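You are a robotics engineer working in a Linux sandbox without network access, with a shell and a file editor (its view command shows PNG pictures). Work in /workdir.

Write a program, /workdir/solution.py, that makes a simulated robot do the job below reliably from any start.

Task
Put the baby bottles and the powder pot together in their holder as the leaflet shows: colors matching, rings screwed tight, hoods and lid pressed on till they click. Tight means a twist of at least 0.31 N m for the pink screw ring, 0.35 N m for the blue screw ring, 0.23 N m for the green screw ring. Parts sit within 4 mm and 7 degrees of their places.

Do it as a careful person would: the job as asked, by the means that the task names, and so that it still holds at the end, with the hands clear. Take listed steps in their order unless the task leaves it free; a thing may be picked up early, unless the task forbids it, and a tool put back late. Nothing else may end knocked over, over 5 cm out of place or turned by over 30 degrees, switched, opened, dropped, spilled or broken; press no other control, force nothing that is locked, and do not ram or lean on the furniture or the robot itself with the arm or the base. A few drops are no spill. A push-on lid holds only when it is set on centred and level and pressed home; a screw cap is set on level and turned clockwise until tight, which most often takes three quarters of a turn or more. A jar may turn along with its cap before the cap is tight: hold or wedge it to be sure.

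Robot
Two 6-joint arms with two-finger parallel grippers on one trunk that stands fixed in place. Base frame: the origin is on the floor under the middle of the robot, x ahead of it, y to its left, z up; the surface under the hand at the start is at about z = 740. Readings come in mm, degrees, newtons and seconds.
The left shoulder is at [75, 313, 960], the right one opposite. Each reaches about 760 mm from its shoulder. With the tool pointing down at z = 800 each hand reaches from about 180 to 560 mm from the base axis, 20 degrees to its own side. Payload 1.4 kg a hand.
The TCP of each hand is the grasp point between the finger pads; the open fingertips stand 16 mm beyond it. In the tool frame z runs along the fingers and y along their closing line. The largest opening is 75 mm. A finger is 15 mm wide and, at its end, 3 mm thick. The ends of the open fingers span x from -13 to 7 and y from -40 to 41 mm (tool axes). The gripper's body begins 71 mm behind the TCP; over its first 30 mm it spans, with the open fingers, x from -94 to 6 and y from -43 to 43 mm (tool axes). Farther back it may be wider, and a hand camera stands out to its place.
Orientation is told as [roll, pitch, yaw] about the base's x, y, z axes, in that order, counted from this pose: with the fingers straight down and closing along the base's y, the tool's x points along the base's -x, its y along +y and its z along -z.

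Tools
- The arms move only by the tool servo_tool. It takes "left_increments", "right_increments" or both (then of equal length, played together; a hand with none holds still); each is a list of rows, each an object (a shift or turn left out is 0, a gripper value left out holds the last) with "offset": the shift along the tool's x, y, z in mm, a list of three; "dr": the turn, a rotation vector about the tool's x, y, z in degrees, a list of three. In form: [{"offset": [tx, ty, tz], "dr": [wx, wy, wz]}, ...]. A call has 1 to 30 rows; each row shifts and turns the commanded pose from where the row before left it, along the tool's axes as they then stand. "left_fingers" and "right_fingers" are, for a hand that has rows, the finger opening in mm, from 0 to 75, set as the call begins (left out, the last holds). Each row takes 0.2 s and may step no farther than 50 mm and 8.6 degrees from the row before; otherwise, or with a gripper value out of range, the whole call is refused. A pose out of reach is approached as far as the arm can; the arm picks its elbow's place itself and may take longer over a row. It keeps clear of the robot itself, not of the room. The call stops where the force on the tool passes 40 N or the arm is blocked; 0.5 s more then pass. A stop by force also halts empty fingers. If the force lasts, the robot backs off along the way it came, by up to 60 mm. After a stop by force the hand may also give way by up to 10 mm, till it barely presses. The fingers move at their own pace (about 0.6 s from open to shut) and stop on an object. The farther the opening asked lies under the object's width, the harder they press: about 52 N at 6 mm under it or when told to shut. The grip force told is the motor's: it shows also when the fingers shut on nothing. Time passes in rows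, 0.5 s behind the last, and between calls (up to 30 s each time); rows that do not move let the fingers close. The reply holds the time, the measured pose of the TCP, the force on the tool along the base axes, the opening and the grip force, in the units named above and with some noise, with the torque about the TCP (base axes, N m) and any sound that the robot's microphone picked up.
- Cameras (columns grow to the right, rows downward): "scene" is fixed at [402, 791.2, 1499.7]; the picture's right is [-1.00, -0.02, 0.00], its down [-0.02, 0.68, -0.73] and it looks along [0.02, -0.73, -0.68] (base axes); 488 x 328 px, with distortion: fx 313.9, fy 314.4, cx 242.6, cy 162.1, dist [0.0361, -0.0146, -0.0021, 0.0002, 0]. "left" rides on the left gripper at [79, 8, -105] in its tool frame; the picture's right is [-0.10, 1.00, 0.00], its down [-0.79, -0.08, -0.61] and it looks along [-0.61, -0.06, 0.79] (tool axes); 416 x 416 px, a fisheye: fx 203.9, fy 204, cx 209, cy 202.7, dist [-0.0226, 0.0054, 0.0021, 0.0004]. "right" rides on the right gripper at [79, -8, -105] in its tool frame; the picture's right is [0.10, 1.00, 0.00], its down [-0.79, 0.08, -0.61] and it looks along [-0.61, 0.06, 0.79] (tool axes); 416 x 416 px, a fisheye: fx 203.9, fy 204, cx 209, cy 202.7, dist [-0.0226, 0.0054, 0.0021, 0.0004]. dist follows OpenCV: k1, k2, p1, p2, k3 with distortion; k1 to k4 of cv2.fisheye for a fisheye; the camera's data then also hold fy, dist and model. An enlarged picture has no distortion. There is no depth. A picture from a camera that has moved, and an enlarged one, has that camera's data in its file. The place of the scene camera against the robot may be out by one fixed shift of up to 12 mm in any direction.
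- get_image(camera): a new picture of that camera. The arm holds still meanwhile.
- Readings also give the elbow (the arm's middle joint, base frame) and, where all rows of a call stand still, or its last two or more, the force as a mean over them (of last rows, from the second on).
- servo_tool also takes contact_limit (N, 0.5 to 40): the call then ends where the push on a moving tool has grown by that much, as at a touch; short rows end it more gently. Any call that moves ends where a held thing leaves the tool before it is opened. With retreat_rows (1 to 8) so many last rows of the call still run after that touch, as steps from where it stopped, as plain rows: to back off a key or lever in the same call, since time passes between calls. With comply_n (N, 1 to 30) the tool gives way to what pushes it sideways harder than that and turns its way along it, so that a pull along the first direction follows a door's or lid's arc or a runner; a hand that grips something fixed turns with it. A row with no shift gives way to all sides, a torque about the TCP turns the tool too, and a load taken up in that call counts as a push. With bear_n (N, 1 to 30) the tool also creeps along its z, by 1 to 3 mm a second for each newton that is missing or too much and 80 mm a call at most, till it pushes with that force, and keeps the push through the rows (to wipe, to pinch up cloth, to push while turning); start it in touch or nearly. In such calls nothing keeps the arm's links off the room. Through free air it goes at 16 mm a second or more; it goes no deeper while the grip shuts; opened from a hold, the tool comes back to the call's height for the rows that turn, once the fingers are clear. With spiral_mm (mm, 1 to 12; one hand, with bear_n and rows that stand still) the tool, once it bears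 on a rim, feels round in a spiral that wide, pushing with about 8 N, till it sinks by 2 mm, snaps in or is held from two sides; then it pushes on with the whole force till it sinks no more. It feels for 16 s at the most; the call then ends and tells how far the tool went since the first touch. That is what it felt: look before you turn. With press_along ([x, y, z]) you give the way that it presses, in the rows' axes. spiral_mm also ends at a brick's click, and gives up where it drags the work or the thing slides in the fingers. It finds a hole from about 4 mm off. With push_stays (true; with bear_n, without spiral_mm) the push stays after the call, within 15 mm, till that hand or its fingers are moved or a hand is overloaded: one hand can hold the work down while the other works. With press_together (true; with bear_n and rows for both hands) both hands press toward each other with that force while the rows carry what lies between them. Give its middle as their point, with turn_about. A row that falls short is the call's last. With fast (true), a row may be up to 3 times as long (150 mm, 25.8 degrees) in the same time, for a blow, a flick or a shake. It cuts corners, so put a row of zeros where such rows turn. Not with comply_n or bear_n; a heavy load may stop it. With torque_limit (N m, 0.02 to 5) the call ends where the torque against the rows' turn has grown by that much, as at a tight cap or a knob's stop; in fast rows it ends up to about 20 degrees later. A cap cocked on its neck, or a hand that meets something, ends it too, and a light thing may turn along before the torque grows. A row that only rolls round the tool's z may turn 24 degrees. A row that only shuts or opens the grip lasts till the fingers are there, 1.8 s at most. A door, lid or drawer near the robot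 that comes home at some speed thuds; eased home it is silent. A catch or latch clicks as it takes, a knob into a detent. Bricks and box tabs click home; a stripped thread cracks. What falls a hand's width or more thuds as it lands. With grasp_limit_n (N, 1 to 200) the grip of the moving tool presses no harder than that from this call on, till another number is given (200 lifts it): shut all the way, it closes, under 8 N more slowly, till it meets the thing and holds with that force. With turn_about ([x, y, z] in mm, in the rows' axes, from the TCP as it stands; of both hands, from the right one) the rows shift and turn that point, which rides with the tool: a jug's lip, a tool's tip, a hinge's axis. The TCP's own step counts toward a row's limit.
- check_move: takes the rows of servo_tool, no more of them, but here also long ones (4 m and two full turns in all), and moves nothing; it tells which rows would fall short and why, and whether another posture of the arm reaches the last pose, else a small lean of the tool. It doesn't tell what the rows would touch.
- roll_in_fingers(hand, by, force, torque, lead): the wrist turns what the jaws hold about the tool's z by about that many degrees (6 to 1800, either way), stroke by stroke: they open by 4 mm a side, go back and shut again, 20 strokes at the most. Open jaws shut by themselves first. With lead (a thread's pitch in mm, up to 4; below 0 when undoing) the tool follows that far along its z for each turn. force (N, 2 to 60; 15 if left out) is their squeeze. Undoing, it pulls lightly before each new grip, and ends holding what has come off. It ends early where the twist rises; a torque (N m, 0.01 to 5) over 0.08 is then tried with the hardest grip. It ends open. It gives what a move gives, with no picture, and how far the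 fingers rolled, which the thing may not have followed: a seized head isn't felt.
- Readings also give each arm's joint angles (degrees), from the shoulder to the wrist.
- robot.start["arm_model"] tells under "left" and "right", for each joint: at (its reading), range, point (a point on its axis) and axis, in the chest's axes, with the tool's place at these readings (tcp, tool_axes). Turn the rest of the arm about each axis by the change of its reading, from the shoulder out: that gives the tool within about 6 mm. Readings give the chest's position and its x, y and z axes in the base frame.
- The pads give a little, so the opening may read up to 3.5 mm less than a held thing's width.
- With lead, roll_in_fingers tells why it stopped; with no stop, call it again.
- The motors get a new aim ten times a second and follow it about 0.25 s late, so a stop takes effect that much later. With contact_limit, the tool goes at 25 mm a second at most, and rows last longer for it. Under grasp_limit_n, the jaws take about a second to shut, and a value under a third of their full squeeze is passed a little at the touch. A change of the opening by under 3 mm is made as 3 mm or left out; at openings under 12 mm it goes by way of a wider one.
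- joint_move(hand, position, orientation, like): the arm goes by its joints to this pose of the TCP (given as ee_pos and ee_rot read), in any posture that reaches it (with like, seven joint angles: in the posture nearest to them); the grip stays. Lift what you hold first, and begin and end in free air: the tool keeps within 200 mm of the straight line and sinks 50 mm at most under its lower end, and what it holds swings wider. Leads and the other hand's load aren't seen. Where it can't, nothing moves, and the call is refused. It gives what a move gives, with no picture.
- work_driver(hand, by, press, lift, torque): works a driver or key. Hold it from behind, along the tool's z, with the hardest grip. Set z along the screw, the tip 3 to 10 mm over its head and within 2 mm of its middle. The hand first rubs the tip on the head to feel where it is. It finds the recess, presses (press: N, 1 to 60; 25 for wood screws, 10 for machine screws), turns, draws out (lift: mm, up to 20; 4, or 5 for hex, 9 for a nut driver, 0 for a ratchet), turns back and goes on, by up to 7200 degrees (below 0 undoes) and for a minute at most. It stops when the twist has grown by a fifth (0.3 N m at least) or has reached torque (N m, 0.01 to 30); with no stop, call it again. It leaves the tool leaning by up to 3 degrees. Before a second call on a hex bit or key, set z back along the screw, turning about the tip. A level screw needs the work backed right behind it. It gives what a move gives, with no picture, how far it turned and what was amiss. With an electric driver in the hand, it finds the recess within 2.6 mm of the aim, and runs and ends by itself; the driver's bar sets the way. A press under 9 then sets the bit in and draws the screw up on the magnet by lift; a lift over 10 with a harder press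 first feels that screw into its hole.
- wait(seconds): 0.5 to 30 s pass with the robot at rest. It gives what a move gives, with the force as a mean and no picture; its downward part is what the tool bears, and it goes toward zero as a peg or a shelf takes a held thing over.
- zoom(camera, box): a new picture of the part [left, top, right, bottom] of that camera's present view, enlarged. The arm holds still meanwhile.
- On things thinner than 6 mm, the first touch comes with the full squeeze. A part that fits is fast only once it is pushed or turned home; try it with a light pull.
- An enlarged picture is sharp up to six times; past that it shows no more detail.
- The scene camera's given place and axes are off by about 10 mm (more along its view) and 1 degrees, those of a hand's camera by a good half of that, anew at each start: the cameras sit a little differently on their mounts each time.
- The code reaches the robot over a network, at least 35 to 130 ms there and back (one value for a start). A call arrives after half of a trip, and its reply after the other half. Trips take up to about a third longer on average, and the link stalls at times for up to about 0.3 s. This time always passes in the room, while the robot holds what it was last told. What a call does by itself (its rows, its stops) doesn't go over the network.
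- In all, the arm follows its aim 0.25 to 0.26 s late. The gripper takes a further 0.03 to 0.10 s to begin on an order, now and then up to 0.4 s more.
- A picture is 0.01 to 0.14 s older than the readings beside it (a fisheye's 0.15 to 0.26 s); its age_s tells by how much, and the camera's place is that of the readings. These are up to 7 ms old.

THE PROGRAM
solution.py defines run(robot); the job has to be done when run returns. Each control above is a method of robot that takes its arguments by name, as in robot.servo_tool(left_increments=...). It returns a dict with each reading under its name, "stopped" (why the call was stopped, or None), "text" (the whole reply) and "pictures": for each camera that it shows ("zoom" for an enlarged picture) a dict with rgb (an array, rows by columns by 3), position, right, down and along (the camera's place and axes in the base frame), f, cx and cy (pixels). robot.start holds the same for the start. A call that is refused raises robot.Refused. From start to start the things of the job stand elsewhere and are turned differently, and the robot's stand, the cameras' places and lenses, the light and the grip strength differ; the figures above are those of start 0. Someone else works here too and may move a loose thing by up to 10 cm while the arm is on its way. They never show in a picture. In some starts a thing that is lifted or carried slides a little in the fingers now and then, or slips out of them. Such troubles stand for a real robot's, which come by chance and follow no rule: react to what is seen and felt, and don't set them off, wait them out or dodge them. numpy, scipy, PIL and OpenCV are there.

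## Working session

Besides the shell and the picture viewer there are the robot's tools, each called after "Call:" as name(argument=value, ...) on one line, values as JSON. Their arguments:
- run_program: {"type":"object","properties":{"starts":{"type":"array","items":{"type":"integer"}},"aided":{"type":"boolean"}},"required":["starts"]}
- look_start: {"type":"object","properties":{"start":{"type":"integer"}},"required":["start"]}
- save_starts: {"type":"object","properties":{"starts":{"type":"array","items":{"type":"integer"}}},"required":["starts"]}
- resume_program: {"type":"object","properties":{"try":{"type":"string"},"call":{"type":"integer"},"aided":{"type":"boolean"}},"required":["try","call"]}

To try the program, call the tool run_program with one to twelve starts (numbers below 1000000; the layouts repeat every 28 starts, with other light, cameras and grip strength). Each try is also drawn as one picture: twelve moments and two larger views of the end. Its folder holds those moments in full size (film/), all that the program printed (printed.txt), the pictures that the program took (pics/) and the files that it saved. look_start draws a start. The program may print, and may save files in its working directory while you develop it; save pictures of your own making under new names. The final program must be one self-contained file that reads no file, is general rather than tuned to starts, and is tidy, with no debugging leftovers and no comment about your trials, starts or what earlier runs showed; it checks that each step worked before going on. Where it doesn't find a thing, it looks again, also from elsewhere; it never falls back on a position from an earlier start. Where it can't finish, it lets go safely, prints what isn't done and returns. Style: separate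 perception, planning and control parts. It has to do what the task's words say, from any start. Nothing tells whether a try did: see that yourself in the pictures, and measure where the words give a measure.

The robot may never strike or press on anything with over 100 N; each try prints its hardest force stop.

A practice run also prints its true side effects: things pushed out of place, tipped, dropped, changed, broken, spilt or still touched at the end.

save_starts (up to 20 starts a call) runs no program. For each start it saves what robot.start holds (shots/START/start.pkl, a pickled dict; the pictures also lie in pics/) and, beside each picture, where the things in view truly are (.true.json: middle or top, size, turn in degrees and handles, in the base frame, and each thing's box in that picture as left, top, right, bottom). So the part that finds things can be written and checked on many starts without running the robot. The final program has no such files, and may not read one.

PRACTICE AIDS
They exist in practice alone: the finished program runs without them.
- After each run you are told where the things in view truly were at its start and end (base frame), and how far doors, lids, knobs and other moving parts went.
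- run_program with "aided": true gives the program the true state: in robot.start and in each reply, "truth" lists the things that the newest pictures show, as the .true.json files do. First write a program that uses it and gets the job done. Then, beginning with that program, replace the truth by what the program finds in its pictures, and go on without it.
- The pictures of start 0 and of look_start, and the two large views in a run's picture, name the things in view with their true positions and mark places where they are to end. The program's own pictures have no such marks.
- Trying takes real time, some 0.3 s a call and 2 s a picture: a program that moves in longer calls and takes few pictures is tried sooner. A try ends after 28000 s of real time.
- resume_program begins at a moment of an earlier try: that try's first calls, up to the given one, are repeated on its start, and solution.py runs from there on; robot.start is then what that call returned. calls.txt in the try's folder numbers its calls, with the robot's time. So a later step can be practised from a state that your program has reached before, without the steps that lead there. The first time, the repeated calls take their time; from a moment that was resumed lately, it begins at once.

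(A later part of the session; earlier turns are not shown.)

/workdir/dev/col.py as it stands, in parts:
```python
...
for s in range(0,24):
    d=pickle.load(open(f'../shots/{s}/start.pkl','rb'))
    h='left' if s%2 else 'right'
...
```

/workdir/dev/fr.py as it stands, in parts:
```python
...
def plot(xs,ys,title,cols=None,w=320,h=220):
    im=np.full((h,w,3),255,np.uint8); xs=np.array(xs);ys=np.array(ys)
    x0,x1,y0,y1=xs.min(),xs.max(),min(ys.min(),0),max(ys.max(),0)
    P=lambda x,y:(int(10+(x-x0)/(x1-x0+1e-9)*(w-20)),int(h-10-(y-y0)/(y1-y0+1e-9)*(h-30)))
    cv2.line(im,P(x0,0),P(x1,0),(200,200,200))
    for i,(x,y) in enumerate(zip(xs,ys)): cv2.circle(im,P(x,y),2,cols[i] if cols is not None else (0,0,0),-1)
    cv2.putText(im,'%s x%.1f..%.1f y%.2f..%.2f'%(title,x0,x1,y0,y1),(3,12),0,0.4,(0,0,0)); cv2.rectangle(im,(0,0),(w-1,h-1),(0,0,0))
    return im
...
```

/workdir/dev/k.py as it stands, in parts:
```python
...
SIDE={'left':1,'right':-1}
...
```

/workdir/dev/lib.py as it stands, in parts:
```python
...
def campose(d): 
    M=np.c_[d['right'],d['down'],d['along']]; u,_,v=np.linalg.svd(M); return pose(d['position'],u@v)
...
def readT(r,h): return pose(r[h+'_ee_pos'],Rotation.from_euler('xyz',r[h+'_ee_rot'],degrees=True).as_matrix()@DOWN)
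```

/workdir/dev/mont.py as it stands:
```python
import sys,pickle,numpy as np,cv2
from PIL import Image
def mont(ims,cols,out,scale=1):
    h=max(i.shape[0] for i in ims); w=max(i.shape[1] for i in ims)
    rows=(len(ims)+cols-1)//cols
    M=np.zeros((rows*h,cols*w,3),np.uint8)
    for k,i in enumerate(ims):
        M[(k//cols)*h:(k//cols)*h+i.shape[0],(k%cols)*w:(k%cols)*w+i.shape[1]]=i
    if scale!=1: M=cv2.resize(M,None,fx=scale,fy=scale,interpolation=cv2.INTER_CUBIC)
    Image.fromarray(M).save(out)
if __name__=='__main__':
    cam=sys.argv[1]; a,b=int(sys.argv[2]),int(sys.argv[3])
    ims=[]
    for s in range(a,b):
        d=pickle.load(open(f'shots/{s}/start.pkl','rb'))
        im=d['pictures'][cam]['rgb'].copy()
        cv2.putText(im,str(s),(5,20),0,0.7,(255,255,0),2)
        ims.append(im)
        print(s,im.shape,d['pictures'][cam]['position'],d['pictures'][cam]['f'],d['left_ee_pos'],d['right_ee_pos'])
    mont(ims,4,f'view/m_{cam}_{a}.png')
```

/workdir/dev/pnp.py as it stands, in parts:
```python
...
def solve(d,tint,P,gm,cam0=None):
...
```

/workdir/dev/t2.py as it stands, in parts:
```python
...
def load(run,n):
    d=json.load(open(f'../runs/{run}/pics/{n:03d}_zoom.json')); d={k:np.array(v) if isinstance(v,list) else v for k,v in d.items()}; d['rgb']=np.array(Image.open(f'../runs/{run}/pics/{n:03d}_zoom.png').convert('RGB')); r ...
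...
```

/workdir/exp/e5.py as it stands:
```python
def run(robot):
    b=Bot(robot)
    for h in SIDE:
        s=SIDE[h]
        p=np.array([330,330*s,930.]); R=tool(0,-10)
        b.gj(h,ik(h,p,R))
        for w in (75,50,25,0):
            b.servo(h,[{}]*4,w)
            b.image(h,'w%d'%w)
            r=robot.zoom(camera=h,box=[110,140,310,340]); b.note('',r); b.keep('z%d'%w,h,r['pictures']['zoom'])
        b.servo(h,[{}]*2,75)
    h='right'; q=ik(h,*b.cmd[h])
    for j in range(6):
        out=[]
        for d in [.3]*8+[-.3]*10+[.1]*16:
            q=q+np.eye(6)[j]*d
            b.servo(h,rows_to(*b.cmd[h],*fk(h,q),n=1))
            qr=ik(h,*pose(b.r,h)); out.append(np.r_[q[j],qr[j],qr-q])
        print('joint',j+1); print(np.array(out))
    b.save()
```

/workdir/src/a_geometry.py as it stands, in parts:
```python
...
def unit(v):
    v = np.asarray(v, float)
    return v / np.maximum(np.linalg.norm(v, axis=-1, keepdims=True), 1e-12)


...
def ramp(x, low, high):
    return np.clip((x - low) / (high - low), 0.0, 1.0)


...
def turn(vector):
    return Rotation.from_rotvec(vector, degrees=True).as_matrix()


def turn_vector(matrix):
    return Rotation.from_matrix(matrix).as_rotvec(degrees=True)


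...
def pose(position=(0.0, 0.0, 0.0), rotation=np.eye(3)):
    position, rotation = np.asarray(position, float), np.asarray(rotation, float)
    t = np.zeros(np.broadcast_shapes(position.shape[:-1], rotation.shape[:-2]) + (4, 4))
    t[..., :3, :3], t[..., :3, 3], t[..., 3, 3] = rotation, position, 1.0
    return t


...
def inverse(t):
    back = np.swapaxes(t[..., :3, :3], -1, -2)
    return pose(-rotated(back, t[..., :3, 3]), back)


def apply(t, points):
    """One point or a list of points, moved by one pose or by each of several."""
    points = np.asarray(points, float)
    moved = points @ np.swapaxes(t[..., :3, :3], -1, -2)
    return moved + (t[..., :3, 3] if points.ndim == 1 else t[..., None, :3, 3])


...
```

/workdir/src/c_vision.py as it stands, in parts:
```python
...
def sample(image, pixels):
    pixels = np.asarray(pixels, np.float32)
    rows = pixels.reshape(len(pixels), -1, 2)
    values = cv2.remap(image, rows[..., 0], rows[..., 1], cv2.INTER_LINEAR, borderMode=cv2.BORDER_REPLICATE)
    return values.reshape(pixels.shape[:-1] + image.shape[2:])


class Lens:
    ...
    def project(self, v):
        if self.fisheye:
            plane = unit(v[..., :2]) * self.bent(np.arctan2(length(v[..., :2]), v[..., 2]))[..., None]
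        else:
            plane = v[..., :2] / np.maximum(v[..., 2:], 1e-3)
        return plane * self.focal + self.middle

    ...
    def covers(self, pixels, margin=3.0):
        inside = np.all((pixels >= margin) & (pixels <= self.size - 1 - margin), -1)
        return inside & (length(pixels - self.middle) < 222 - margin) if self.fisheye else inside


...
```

Call:
run_program(starts=[20,8], aided=true)

```text
start 20: the program ran to its end; ended at 177 s after 232 calls; force stops 0; side effects: none; picture: runs/009_start20/film.png
truly, at the start (base frame, mm): bottle holder middle [393.0, -203.0, 757.0], turned -89.0 degrees; pink baby bottle middle [376.0, 174.0, 796.0], turned -142.0 degrees; vent tube middle [565.0, -282.0, 752.0], turned -114.0 degrees; rubber teat middle [244.0, -109.0, 758.0], turned 109.0 degrees; blue baby bottle middle [345.0, 16.0, 796.0], turned -98.0 degrees; vent tube middle [441.0, -524.0, 756.0], turned -123.0 degrees; rubber teat middle [389.0, -434.0, 758.0], turned 12.0 degrees; green baby bottle middle [290.0, 112.0, 796.0], turned -101.0 degrees; vent tube middle [564.0, -497.0, 752.0], turned -172.0 degrees; rubber teat middle [321.0, -574.0, 758.0], turned -122.0 degrees; milk powder pot middle [515.0, -174.0, 770.0], turned 19.0 degrees; pink screw ring middle [595.0, -593.0, 751.0], turned 151.0 degrees; pink bottle hood middle [523.0, 172.0, 762.0], turned -131.0 degrees; blue screw ring middle [308.0, -444.0, 751.0], turned 37.0 degrees; blue bottle hood middle [266.0, 12.0, 762.0], turned -115.0 degrees; green screw ring middle [272.0, -333.0, 751.0], turned 86.0 degrees
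truly, at the end (base frame, mm): bottle holder middle [393.0, -203.0, 757.0], turned -89.0 degrees; pink baby bottle middle [376.0, 174.0, 796.0], turned -142.0 degrees; vent tube middle [565.0, -282.0, 752.0], turned -114.0 degrees; rubber teat middle [244.0, -109.0, 758.0], turned 109.0 degrees; blue baby bottle middle [345.0, 16.0, 796.0], turned -98.0 degrees; vent tube middle [441.0, -524.0, 756.0], turned -123.0 degrees; rubber teat middle [389.0, -434.0, 758.0], turned 12.0 degrees; green baby bottle middle [290.0, 112.0, 796.0], turned -101.0 degrees; vent tube middle [564.0, -497.0, 752.0], turned -172.0 degrees; rubber teat middle [321.0, -574.0, 758.0], turned -122.0 degrees; milk powder pot middle [515.0, -174.0, 770.0], turned 19.0 degrees; pink screw ring middle [595.0, -593.0, 751.0], turned 151.0 degrees; pink bottle hood middle [523.0, 172.0, 762.0], turned -131.0 degrees; blue screw ring middle [308.0, -444.0, 751.0], turned 37.0 degrees; blue bottle hood middle [266.0, 12.0, 762.0], turned -115.0 degrees; green screw ring middle [272.0, -333.0, 751.0], turned 86.0 degrees
0.94  0.01  0.05 -0.29 -0.06  0.47 -0.14]
 [90.57 90.94 -0.1   0.04 -0.28 -0.06  0.37 -0.14]
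 [90.67 90.94 -0.08  0.06 -0.3  -0.05  0.27 -0.13]
 [90.77 91.03 -0.03  0.01 -0.25 -0.06  0.26 -0.08]
 [90.87 91.03 -0.01  0.03 -0.28 -0.05  0.16 -0.06]
 [90.97 91.13  0.06  0.02 -0.26 -0.06  0.16 -0.09]
 [91.07 91.04  0.01  0.02 -0.27 -0.05 -0.03 -0.14]
 [91.17 91.04  0.01  0.02 -0.27 -0.05 -0.13 -0.14]
 [91.27 91.13 -0.05  0.07 -0.34 -0.04 -0.14 -0.1 ]
 [91.37 91.13 -0.05  0.09 -0.38 -0.01 -0.24 -0.1 ]
 [91.47 91.14 -0.08  0.09 -0.39 -0.01 -0.33 -0.13]
 [91.57 91.24 -0.1   0.02 -0.31 -0.03 -0.33 -0.15]
 [91.67 91.33 -0.02  0.   -0.31 -0.02 -0.34 -0.07]
 [91.77 91.33 -0.02  0.   -0.31 -0.02 -0.44 -0.07]
 [91.87 91.51  0.04 -0.01 -0.3  -0.04 -0.36 -0.01]]
joint 6
[[-4.63 -4.94  0.04 -0.01 -0.3  -0.04 -0.36 -0.31]
 [-4.33 -4.81 -0.02 -0.   -0.31 -0.03 -0.39 -0.48]
 [-4.03 -4.61 -0.02 -0.02 -0.28 -0.04 -0.33 -0.58]
 [-3.73 -4.54 -0.04 -0.02 -0.28 -0.04 -0.35 -0.8 ]
 [-3.43 -3.85  0.06  0.17 -0.44  0.03 -0.4  -0.42]
 [-3.13 -3.86 -0.05  0.09 -0.36 -0.06 -0.4  -0.73]
 [-2.83 -3.32 -0.09  0.08 -0.34 -0.06 -0.32 -0.49]
 [-2.53 -3.29 -0.06  0.07 -0.34 -0.06 -0.33 -0.75]
 [-2.83 -3.29 -0.06  0.09 -0.37 -0.05 -0.33 -0.45]
 [-3.13 -3.33 -0.1   0.19 -0.46  0.05 -0.41 -0.2 ]
 [-3.43 -3.33 -0.11  0.1  -0.38 -0.05 -0.42  0.1 ]
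 [-3.73 -3.47 -0.04  0.11 -0.4  -0.05 -0.39  0.27]
 [-4.03 -3.53 -0.11  0.09 -0.39 -0.03 -0.37  0.5 ]
 [-4.33 -3.95 -0.04  0.19 -0.49  0.07 -0.37  0.39]
 [-4.63 -4.17  0.14  0.2  -0.48  0.04 -0.32  0.47]
 [-4.93 -4.2   0.01  0.09 -0.4  -0.04 -0.33  0.74]
 [-5.23 -4.69 -0.    0.18 -0.48  0.05 -0.31  0.54]
 [-5.53 -5.   -0.01  0.19 -0.46  0.03 -0.34  0.54]
 [-5.43 -4.97  0.02  0.11 -0.42 -0.04 -0.35  0.46]
 [-5.33 -5.03  0.06  0.11 -0.39 -0.06 -0.34  0.31]
 [-5.23 -5.03  0.06  0.11 -0.39 -0.06 -0.34  0.21]
 [-5.13 -4.94 -0.06  0.12 -0.41 -0.06 -0.36  0.19]
 [-5.03 -4.94 -0.06  0.12 -0.41 -0.06 -0.36  0.09]
 [-4.93 -4.94 -0.06  0.12 -0.41 -0.06 -0.36 -0.01]
 [-4.83 -4.94 -0.05  0.21 -0.5   0.04 -0.35 -0.1 ]
 [-4.73 -4.94 -0.05  0.21 -0.5   0.04 -0.35 -0.2 ]
 [-4.63 -4.78  0.11  0.12 -0.43 -0.05 -0.19 -0.15]
 [-4.53 -4.83  0.06  0.2  -0.48  0.02 -0.18 -0.29]
 [-4.43 -4.74 -0.05  0.21 -0.5   0.04 -0.3  -0.31]
 [-4.33 -4.76 -0.07  0.21 -0.5   0.04 -0.29 -0.42]
 [-4.23 -4.76 -0.07  0.21 -0.5   0.04 -0.29 -0.52]
 [-4.13 -4.72 -0.03  0.21 -0.5   0.04 -0.3  -0.59]
 [-4.03 -4.72 -0.03  0.21 -0.5   0.04 -0.3  -0.69]
 [-3.93 -4.39 -0.09  0.22 -0.49  0.02 -0.27 -0.46]]

start 8: the program ran to its end; ended at 185 s after 232 calls; force stops 0; side effects: none; picture: runs/009_start8/film.png
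truly, at the start (base frame, mm): bottle holder middle [410.0, -128.0, 757.0], turned -88.0 degrees; pink baby bottle middle [434.0, 183.0, 796.0], turned 178.0 degrees; vent tube middle [469.0, -521.0, 756.0], turned -96.0 degrees; rubber teat middle [320.0, -58.0, 758.0], turned -122.0 degrees; blue baby bottle middle [537.0, 233.0, 796.0], turned -177.0 degrees; vent tube middle [230.0, -509.0, 752.0], turned 8.0 degrees; rubber teat middle [234.0, -235.0, 758.0], turned -69.0 degrees; green baby bottle middle [521.0, -50.0, 796.0], turned -141.0 degrees; vent tube middle [356.0, -355.0, 752.0], turned 36.0 degrees; rubber teat middle [316.0, -495.0, 758.0], turned 90.0 degrees; milk powder pot middle [581.0, 99.0, 770.0], turned 103.0 degrees; pink screw ring middle [306.0, -151.0, 751.0], turned -19.0 degrees; pink bottle hood middle [420.0, 97.0, 762.0], turned -115.0 degrees; blue screw ring middle [310.0, -242.0, 751.0], turned -157.0 degrees; blue bottle hood middle [294.0, 125.0, 762.0], turned -166.0 degrees; green screw ring middle [267.0, -391.0, 751.0], turned -53.0 degrees
truly, at the end (base frame, mm): bottle holder middle [410.0, -128.0, 757.0], turned -88.0 degrees; pink baby bottle middle [434.0, 183.0, 796.0], turned 178.0 degrees; vent tube middle [469.0, -521.0, 756.0], turned -96.0 degrees; rubber teat middle [320.0, -58.0, 758.0], turned -122.0 degrees; blue baby bottle middle [537.0, 233.0, 796.0], turned -177.0 degrees; vent tube middle [230.0, -509.0, 752.0], turned 8.0 degrees; rubber teat middle [234.0, -235.0, 758.0], turned -69.0 degrees; green baby bottle middle [521.0, -50.0, 796.0], turned -141.0 degrees; vent tube middle [356.0, -355.0, 752.0], turned 36.0 degrees; rubber teat middle [316.0, -495.0, 758.0], turned 90.0 degrees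; milk powder pot middle [581.0, 99.0, 770.0], turned 103.0 degrees; pink screw ring middle [306.0, -151.0, 751.0], turned -19.0 degrees; pink bottle hood middle [420.0, 97.0, 762.0], turned -115.0 degrees; blue screw ring middle [310.0, -242.0, 751.0], turned -157.0 degrees; blue bottle hood middle [294.0, 125.0, 762.0], turned -166.0 degrees; green screw ring middle [267.0, -391.0, 751.0], turned -53.0 degrees
0.74 -0.18  0.01 -0.07 -0.41  0.28 -0.23]
 [90.57 90.85 -0.16  0.1  -0.14 -0.35  0.28 -0.21]
 [90.67 90.75 -0.21  0.02 -0.06 -0.44  0.08 -0.26]
 [90.77 90.75 -0.21  0.01 -0.08 -0.41 -0.02 -0.26]
 [90.87 90.75 -0.21  0.01 -0.08 -0.41 -0.12 -0.26]
 [90.97 90.85 -0.05  0.11 -0.17 -0.32 -0.12 -0.2 ]
 [91.07 90.85 -0.05  0.11 -0.17 -0.32 -0.22 -0.2 ]
 [91.17 90.95 -0.16  0.11 -0.18 -0.33 -0.22 -0.21]
 [91.27 90.85 -0.14  0.14 -0.21 -0.31 -0.42 -0.19]
 [91.37 90.85 -0.16  0.14 -0.2  -0.33 -0.52 -0.21]
 [91.47 91.2  -0.12  0.12 -0.5  -0.24 -0.27 -0.07]
 [91.57 91.12 -0.09  0.15 -0.52 -0.24 -0.45 -0.14]
 [91.67 91.12 -0.09  0.15 -0.52 -0.24 -0.55 -0.14]
 [91.77 91.11 -0.18  0.16 -0.51 -0.26 -0.66 -0.13]
 [91.87 91.41 -0.15  0.09 -0.58 -0.15 -0.46 -0.11]]
joint 6
[[-4.63 -4.99 -0.1   0.19 -0.61 -0.13 -0.37 -0.36]
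 [-4.33 -4.95 -0.26  0.21 -0.64 -0.11 -0.47 -0.62]
 [-4.03 -4.92 -0.23  0.21 -0.63 -0.12 -0.38 -0.89]
 [-3.73 -4.61 -0.31  0.15 -0.57 -0.23 -0.36 -0.87]
 [-3.43 -4.57 -0.27  0.22 -0.6  -0.17 -0.26 -1.14]
 [-3.13 -4.06 -0.15  0.2  -0.62 -0.12 -0.27 -0.93]
 [-2.83 -3.56 -0.13  0.24 -0.63 -0.15 -0.28 -0.72]
 [-2.53 -3.56 -0.13  0.23 -0.64 -0.13 -0.28 -1.02]
 [-2.83 -3.53 -0.2   0.24 -0.65 -0.13 -0.29 -0.7 ]
 [-3.13 -3.69 -0.16  0.12 -0.53 -0.24 -0.26 -0.55]
 [-3.43 -3.67 -0.25  0.21 -0.58 -0.17 -0.26 -0.24]
 [-3.73 -3.81 -0.19  0.2  -0.55 -0.19 -0.23 -0.07]
 [-4.03 -3.81 -0.19  0.2  -0.55 -0.19 -0.23  0.23]
 [-4.33 -3.82 -0.21  0.21 -0.55 -0.19 -0.22  0.51]
 [-4.63 -4.46 -0.05  0.17 -0.56 -0.17 -0.18  0.18]
 [-4.93 -4.49 -0.09  0.11 -0.5  -0.25 -0.28  0.44]
 [-5.23 -4.78 -0.08  0.24 -0.63 -0.17 -0.21  0.46]
 [-5.53 -5.4  -0.02  0.22 -0.61 -0.18 -0.18  0.14]
 [-5.43 -5.36 -0.08  0.21 -0.59 -0.19 -0.19  0.08]
 [-5.33 -5.32 -0.04  0.21 -0.57 -0.21 -0.19  0.01]
 [-5.23 -5.34 -0.06  0.21 -0.59 -0.19 -0.19 -0.11]
 [-5.13 -5.33 -0.15  0.22 -0.6  -0.18 -0.19 -0.2 ]
 [-5.03 -5.35 -0.16  0.22 -0.6  -0.18 -0.19 -0.31]
 [-4.93 -5.37 -0.09  0.22 -0.57 -0.21 -0.18 -0.44]
 [-4.83 -5.24 -0.15  0.22 -0.6  -0.18 -0.21 -0.4 ]
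 [-4.73 -5.22 -0.14  0.21 -0.62 -0.16 -0.22 -0.49]
 [-4.63 -5.18  0.    0.21 -0.58 -0.18 -0.22 -0.55]
 [-4.53 -5.21 -0.12  0.23 -0.65 -0.15 -0.22 -0.67]
 [-4.43 -4.97 -0.08  0.24 -0.65 -0.14 -0.27 -0.54]
 [-4.33 -4.98 -0.08  0.23 -0.66 -0.13 -0.17 -0.64]
 [-4.23 -4.9  -0.11  0.23 -0.66 -0.13 -0.19 -0.67]
 [-4.13 -4.8  -0.01  0.22 -0.57 -0.2  -0.21 -0.67]
 [-4.03 -4.72 -0.23  0.2  -0.62 -0.13 -0.23 -0.69]
 [-3.93 -4.75 -0.15  0.22 -0.63 -0.15 -0.22 -0.82]]
```

```bash
cd /workdir/dev && cat > t4.py <<'EOF'
from lib import *
from fr import plot
import re
ims=[]
for s in (20,8):
    t=open(f'../runs/009_start{s}/printed.txt').read().split('joint ')[1:]
    for j,b in enumerate(t):
        v=np.array([[float(x) for x in re.findall(r'-?\d+\.\d*',l)] for l in b.split('\n')[1:35]])
        im=plot(np.r_[np.arange(34),np.arange(34)],np.r_[v[:,0],v[:,1]]-v[0,0],f'{s} j{j+1}',[(255,0,0)]*34+[(0,0,255)]*34); ims.append(im)
mont(ims,6,'../view/a.png')
L=pickle.load(open('../runs/009_start20/log.pkl','rb'))
mont([x['pic']['rgb'] for x in L if x['tag'][0]=='z'],4,'../view/b.png')
print([(x['tag'],x['r'][x['cam']+'_gripper_width'],x['pic']['f'],x['pic']['cx'],x['pic']['cy']) for x in L][:8])
EOF
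python3 t4.py
```

```text
[('w75', 74.9, 203.9, 209.0, 202.7), ('z75', 74.9, 314.4, 205.2, 119.9), ('w50', 49.9, 203.9, 209.0, 202.7), ('z50', 49.9, 314.4, 205.2, 119.9), ('w25', 25.0, 203.9, 209.0, 202.7), ('z25', 25.0, 314.4, 205.2, 119.9), ('w0', 0.0, 203.9, 209.0, 202.7), ('z0', 0.0, 314.4, 205.2, 119.9)]
```

View /workdir/view/a.png

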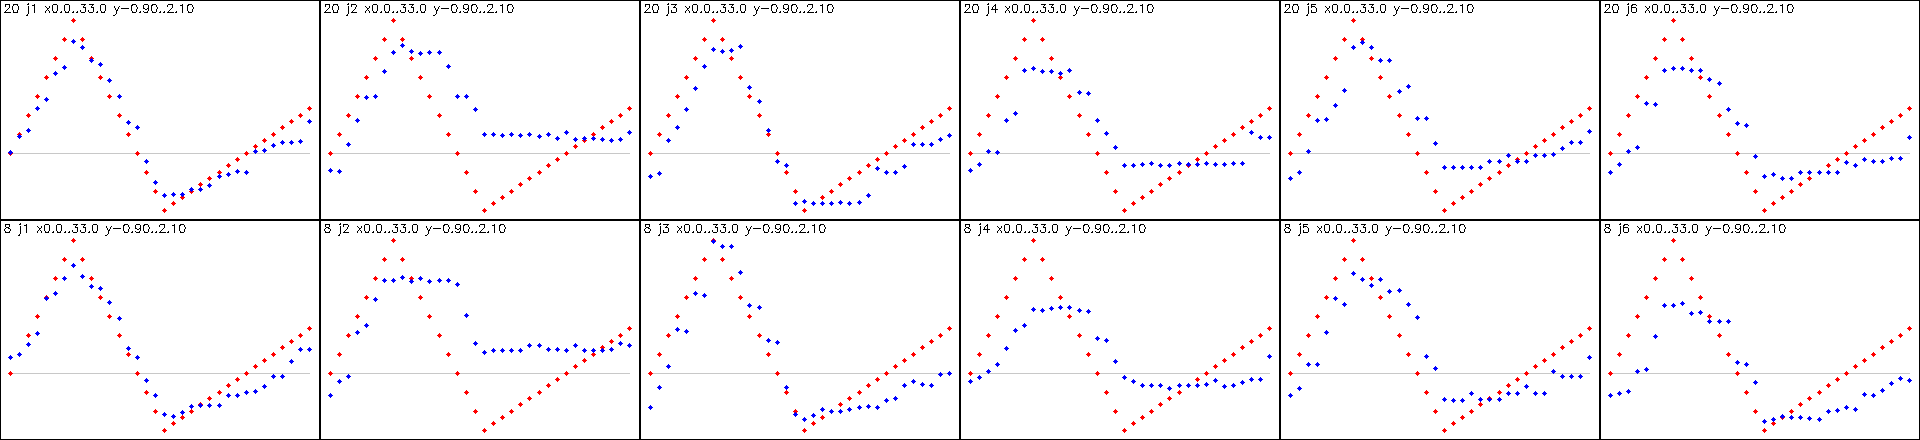

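View /workdir/view/b.png

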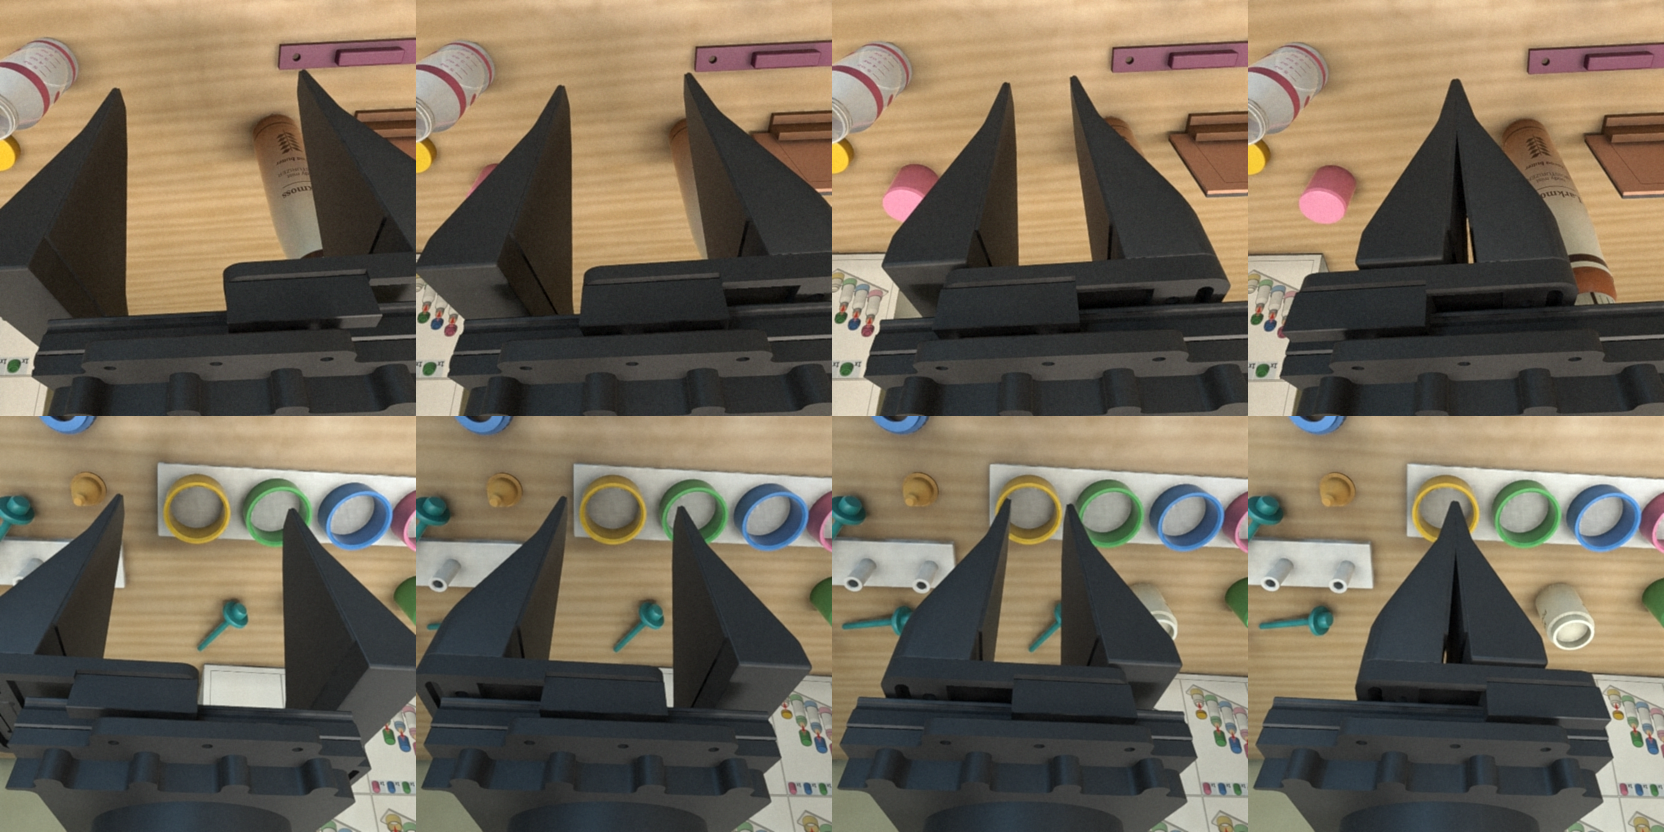

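```bash
cd /workdir/dev && cat > fing.py <<'EOF'
from lib import *
from scipy.optimize import least_squares
# pictures: (camera id, data, opening, nominal mount)
P=[]
for s in (20,8):
    for x in pickle.load(open(f'../runs/009_start{s}/log.pkl','rb')):
        h=x['cam']; P.append(((s,h),x['pic'],x['r'][h+'_gripper_width']))
for s in range(30):
    d=pickle.load(open(f'../shots/{s}/start.pkl','rb'))
    for h in SIDE: P.append(((s,h),d['pictures'][h],75.))
M={}
for h in SIDE:
    ms=[inverse(readT(d,h))@campose(d['pictures'][h]) for d in (pickle.load(open(f'../shots/{s}/start.pkl','rb')) for s in range(30))]
    ms=np.array(ms); print(h,ms[:,:3,3].mean(0),ms[:,:3,3].std(0),turn_vector(ms[:,:3,:3]).std(0)); M[h]=pose(ms[:,:3,3].mean(0),Rotation.from_matrix(ms[:,:3,:3]).mean().as_matrix()); print(M[h][:3,:3].round(4).tolist())
ids=sorted({p[0] for p in P})
inner=np.array([(-2,0,15),(-8,0,8),(-15,0,3),(-25,0,-5),(-38,.5,-16),(-50,1,-27)],float)
outer=np.array([(7,2.5,14),(7,4,7),(7,6,0),(7,10,-10),(7,15,-25),(7,20,-40)],float)
tip=np.array([(7,.5,16),(7,2,16)],float)
def pts(line,n=4):
    t=(np.arange(n)+.5)/n; return (line[:-1,None]+t[:,None]*(line[1:]-line[:-1])[:,None]).reshape(-1,3),np.repeat(unit(line[1:]-line[:-1]),n,0)
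def model(lines,w):
    A=[];T=[];S=[];K=[]
    for sg in (1,-1):
        for k,(l,side) in enumerate(zip(lines,(-1,1,1))):
            p,t=pts(l,3 if k==2 else 5); A.append((p+[0,w/2,0])*[1,sg,1]); T.append(t*[1,sg,1]*side*sg); K+=[k]*len(p)
    return np.vstack(A),np.vstack(T),np.array(K)
G=[cv2.GaussianBlur(p[1]['rgb'].astype(np.float32).max(-1),(0,0),.6) for p in P]; LN=[Lens(p[1]) for p in P]
X_={i:np.zeros(6) for i in ids}
def cam(i,x): return pose(M[i[1]][:3,3]+x[:3],turn(x[3:])@M[i[1]][:3,:3])
def proj(n,x,A): return LN[n].project(apply(inverse(cam(P[n][0],x)),A))
def nrm(n,x,A,T):
    a=unit(proj(n,x,A+.1*T)-proj(n,x,A)); return a[:,::-1]*[1,-1]
lines=[inner,outer,tip]
for i in ids:
    ns=[n for n,p in enumerate(P) if p[0]==i and p[2]>70 and LN[n].fisheye][:1]; n=ns[0]; A,T,K=model(lines,75); best=-1e9
    for d in itertools.product(np.arange(-14,15,1.5),np.arange(-14,15,1.5),(-8,-4,0,4,8)):
        x=np.r_[M[i[1]][:3,:3]@d,0,0,0]; px=proj(n,x,A); N=nrm(n,x,A,T)
        sc=np.mean(np.log(sample(G[n],(px+2*N)[:,None])+10)-np.log(sample(G[n],(px-2*N)[:,None])+10))
        if sc>best: best=sc; X_[i]=x
for it in range(7):
    obs=[]
    for n,(i,d,w) in enumerate(P):
        A,T,K=model(lines,w); px=proj(n,X_[i],A); N=nrm(n,X_[i],A,T); r=[7,5,4,3,2,2,2][it]*LN[n].focal[0]/204
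        o=np.arange(-r-1,r+1.01,.25); v=sample(G[n],px[:,None]+o[:,None]*N[:,None]); g=v[:,8:]-v[:,:-8]; o=o[4:-4]; b=g.argmax(1); rr=np.arange(len(b))
        wt=ramp(g[rr,b],12,35)*(v[rr,np.maximum(b-2,0)]<85)*LN[n].covers(px)*((K!=0)|(w>20))*(1 if LN[n].fisheye else 1.5)
        obs.append((px+o[b][:,None]*N,N,wt))
    def unpack(v): return [inner+np.c_[v[:12].reshape(6,2),np.zeros(6)],outer+np.c_[v[12:24].reshape(6,2),np.zeros(6)],tip+[v[24],0,0]]
    def res(n,x,A): return np.sum((proj(n,x,A)-obs[n][0])*obs[n][1],1)*obs[n][2]/.4
    if it==0: V=np.zeros(25)
    for gn in range(3):
        nP=25+6*len(ids); H=np.zeros((nP,nP)); b=np.zeros(nP); tot=[]
        for n,(i,d,w) in enumerate(P):
            A=model(unpack(V),w)[0]; r0=res(n,X_[i],A); k=25+6*ids.index(i)
            J=np.array([res(n,X_[i],model(unpack(V+.01*e),w)[0])-r0 for e in np.eye(25)]+[res(n,X_[i]+.01*e,A)-r0 for e in np.eye(6)]).T/.01
            W=1/(1+(r0/2)**2); ix=np.r_[:25,k:k+6]; H[np.ix_(ix,ix)]+=J.T@(W[:,None]*J); b[ix]-=J.T@(W*r0); tot+=list(r0[obs[n][2]>.5])
        pr=np.r_[np.ones(25)/3**2,np.tile([1/4**2]*3+[1/.5**2]*3,len(ids))]; cur=np.r_[V,np.concatenate([X_[i] for i in ids])]
        cur=cur+np.linalg.solve(H+np.diag(pr),b-pr*cur); V=cur[:25]
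        for k,i in enumerate(ids): X_[i]=cur[25+6*k:31+6*k]
    lines=unpack(V); print(it,np.median(np.abs(tot))*1.5*.4)
for l in lines: print(l.round(1).tolist())
for h in SIDE: v=np.array([X_[i] for i in ids if i[1]==h]); print(h,v.mean(0),v.std(0),np.abs(v).max(0))
for i in ids:
    if i[0] in (20,8,2): print(i,X_[i],M[i[1]][:3,:3].T@X_[i][:3],M[i[1]][:3,:3].T@X_[i][3:])
ims=[]
for n in (1,5,7,9,40,41):
    im=cv2.resize(P[n][1]['rgb'],None,fx=1.5,fy=1.5,interpolation=cv2.INTER_CUBIC)
    for p in proj(n,X_[P[n][0]],model(lines,P[n][2])[0]): cv2.circle(im,tuple(((p+.5)*1.5*8-4).astype(int)),8,(255,0,0),-1,cv2.LINE_AA,3)
    ims.append(im)
mont(ims,3,'../view/a.png')
EOF
time python3 fing.py
```

```text
left [  79.11    7.75 -104.62] [0.71 0.29 0.68] [0.07 0.05 0.06]
[[-0.0977, -0.7871, -0.6091], [0.9952, -0.0773, -0.0597], [-0.0001, -0.612, 0.7909]]
right [  79.25   -7.77 -104.95] [0.53 0.56 0.16] [0.07 0.06 0.06]
[[0.0974, -0.7871, -0.6091], [0.9953, 0.077, 0.0596], [-0.0, -0.612, 0.7909]]
0 0.3524917514390711
1 0.3025129079442195
2 0.3362825104703342
3 0.33373255222799125
4 0.3446325547578415
5 0.3542419360147645
6 0.35712934499739735
[[-7.9, 0.1, 15.0], [-13.4, -0.1, 8.0], [-17.8, 0.0, 3.0], [-25.0, 0.5, -5.0], [-35.1, 1.2, -16.0], [-45.3, 1.9, -27.0]]
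[[7.5, 2.5, 14.0], [7.7, 3.5, 7.0], [7.4, 5.0, 0.0], [7.4, 6.7, -10.0], [8.3, 12.0, -25.0], [8.2, 18.3, -40.0]]
[[7.5, 0.5, 16.0], [7.5, 2.0, 16.0]]
left [ 0.59 -1.49  2.63 -0.27  0.02 -0.2 ] [4.67 3.15 4.45 0.32 0.32 0.38] [ 9.68  7.85 11.92  0.97  0.65  0.82]
right [-0.49  1.03  3.78 -0.02  0.11  0.04] [4.17 2.8  5.2  0.38 0.3  0.41] [ 7.99  6.47 13.61  0.72  0.95  0.86]
(2, 'left') [ 1.17 -4.68  4.01 -0.63  0.54 -0.36] [-4.77 -3.01  2.74] [0.59 0.67 0.07]
(2, 'right') [-4.13 -0.06  6.82 -0.26 -0.2  -0.85] [-0.46 -0.93  7.9 ] [-0.22  0.71 -0.53]
(8, 'left') [ 0.49 -1.75 -1.08 -0.32 -0.37  0.06] [-1.79  0.41 -1.05] [-0.34  0.24  0.26]
(8, 'right') [-1.07  5.5  -0.38  0.27 -0.18  0.8 ] [5.37 1.5  0.67] [-0.15 -0.71  0.46]
(20, 'left') [-6.45 -2.8   9.29 -0.6  -0.19  0.34] [-2.16 -0.39 11.45] [-0.13  0.28  0.65]
(20, 'right') [-0.23  1.26  1.17  0.29  0.37  0.44] [ 1.23 -0.44  1.14] [ 0.39 -0.47  0.19]
real	0m31.436s
user	0m31.464s
sys	0m0.136s
```

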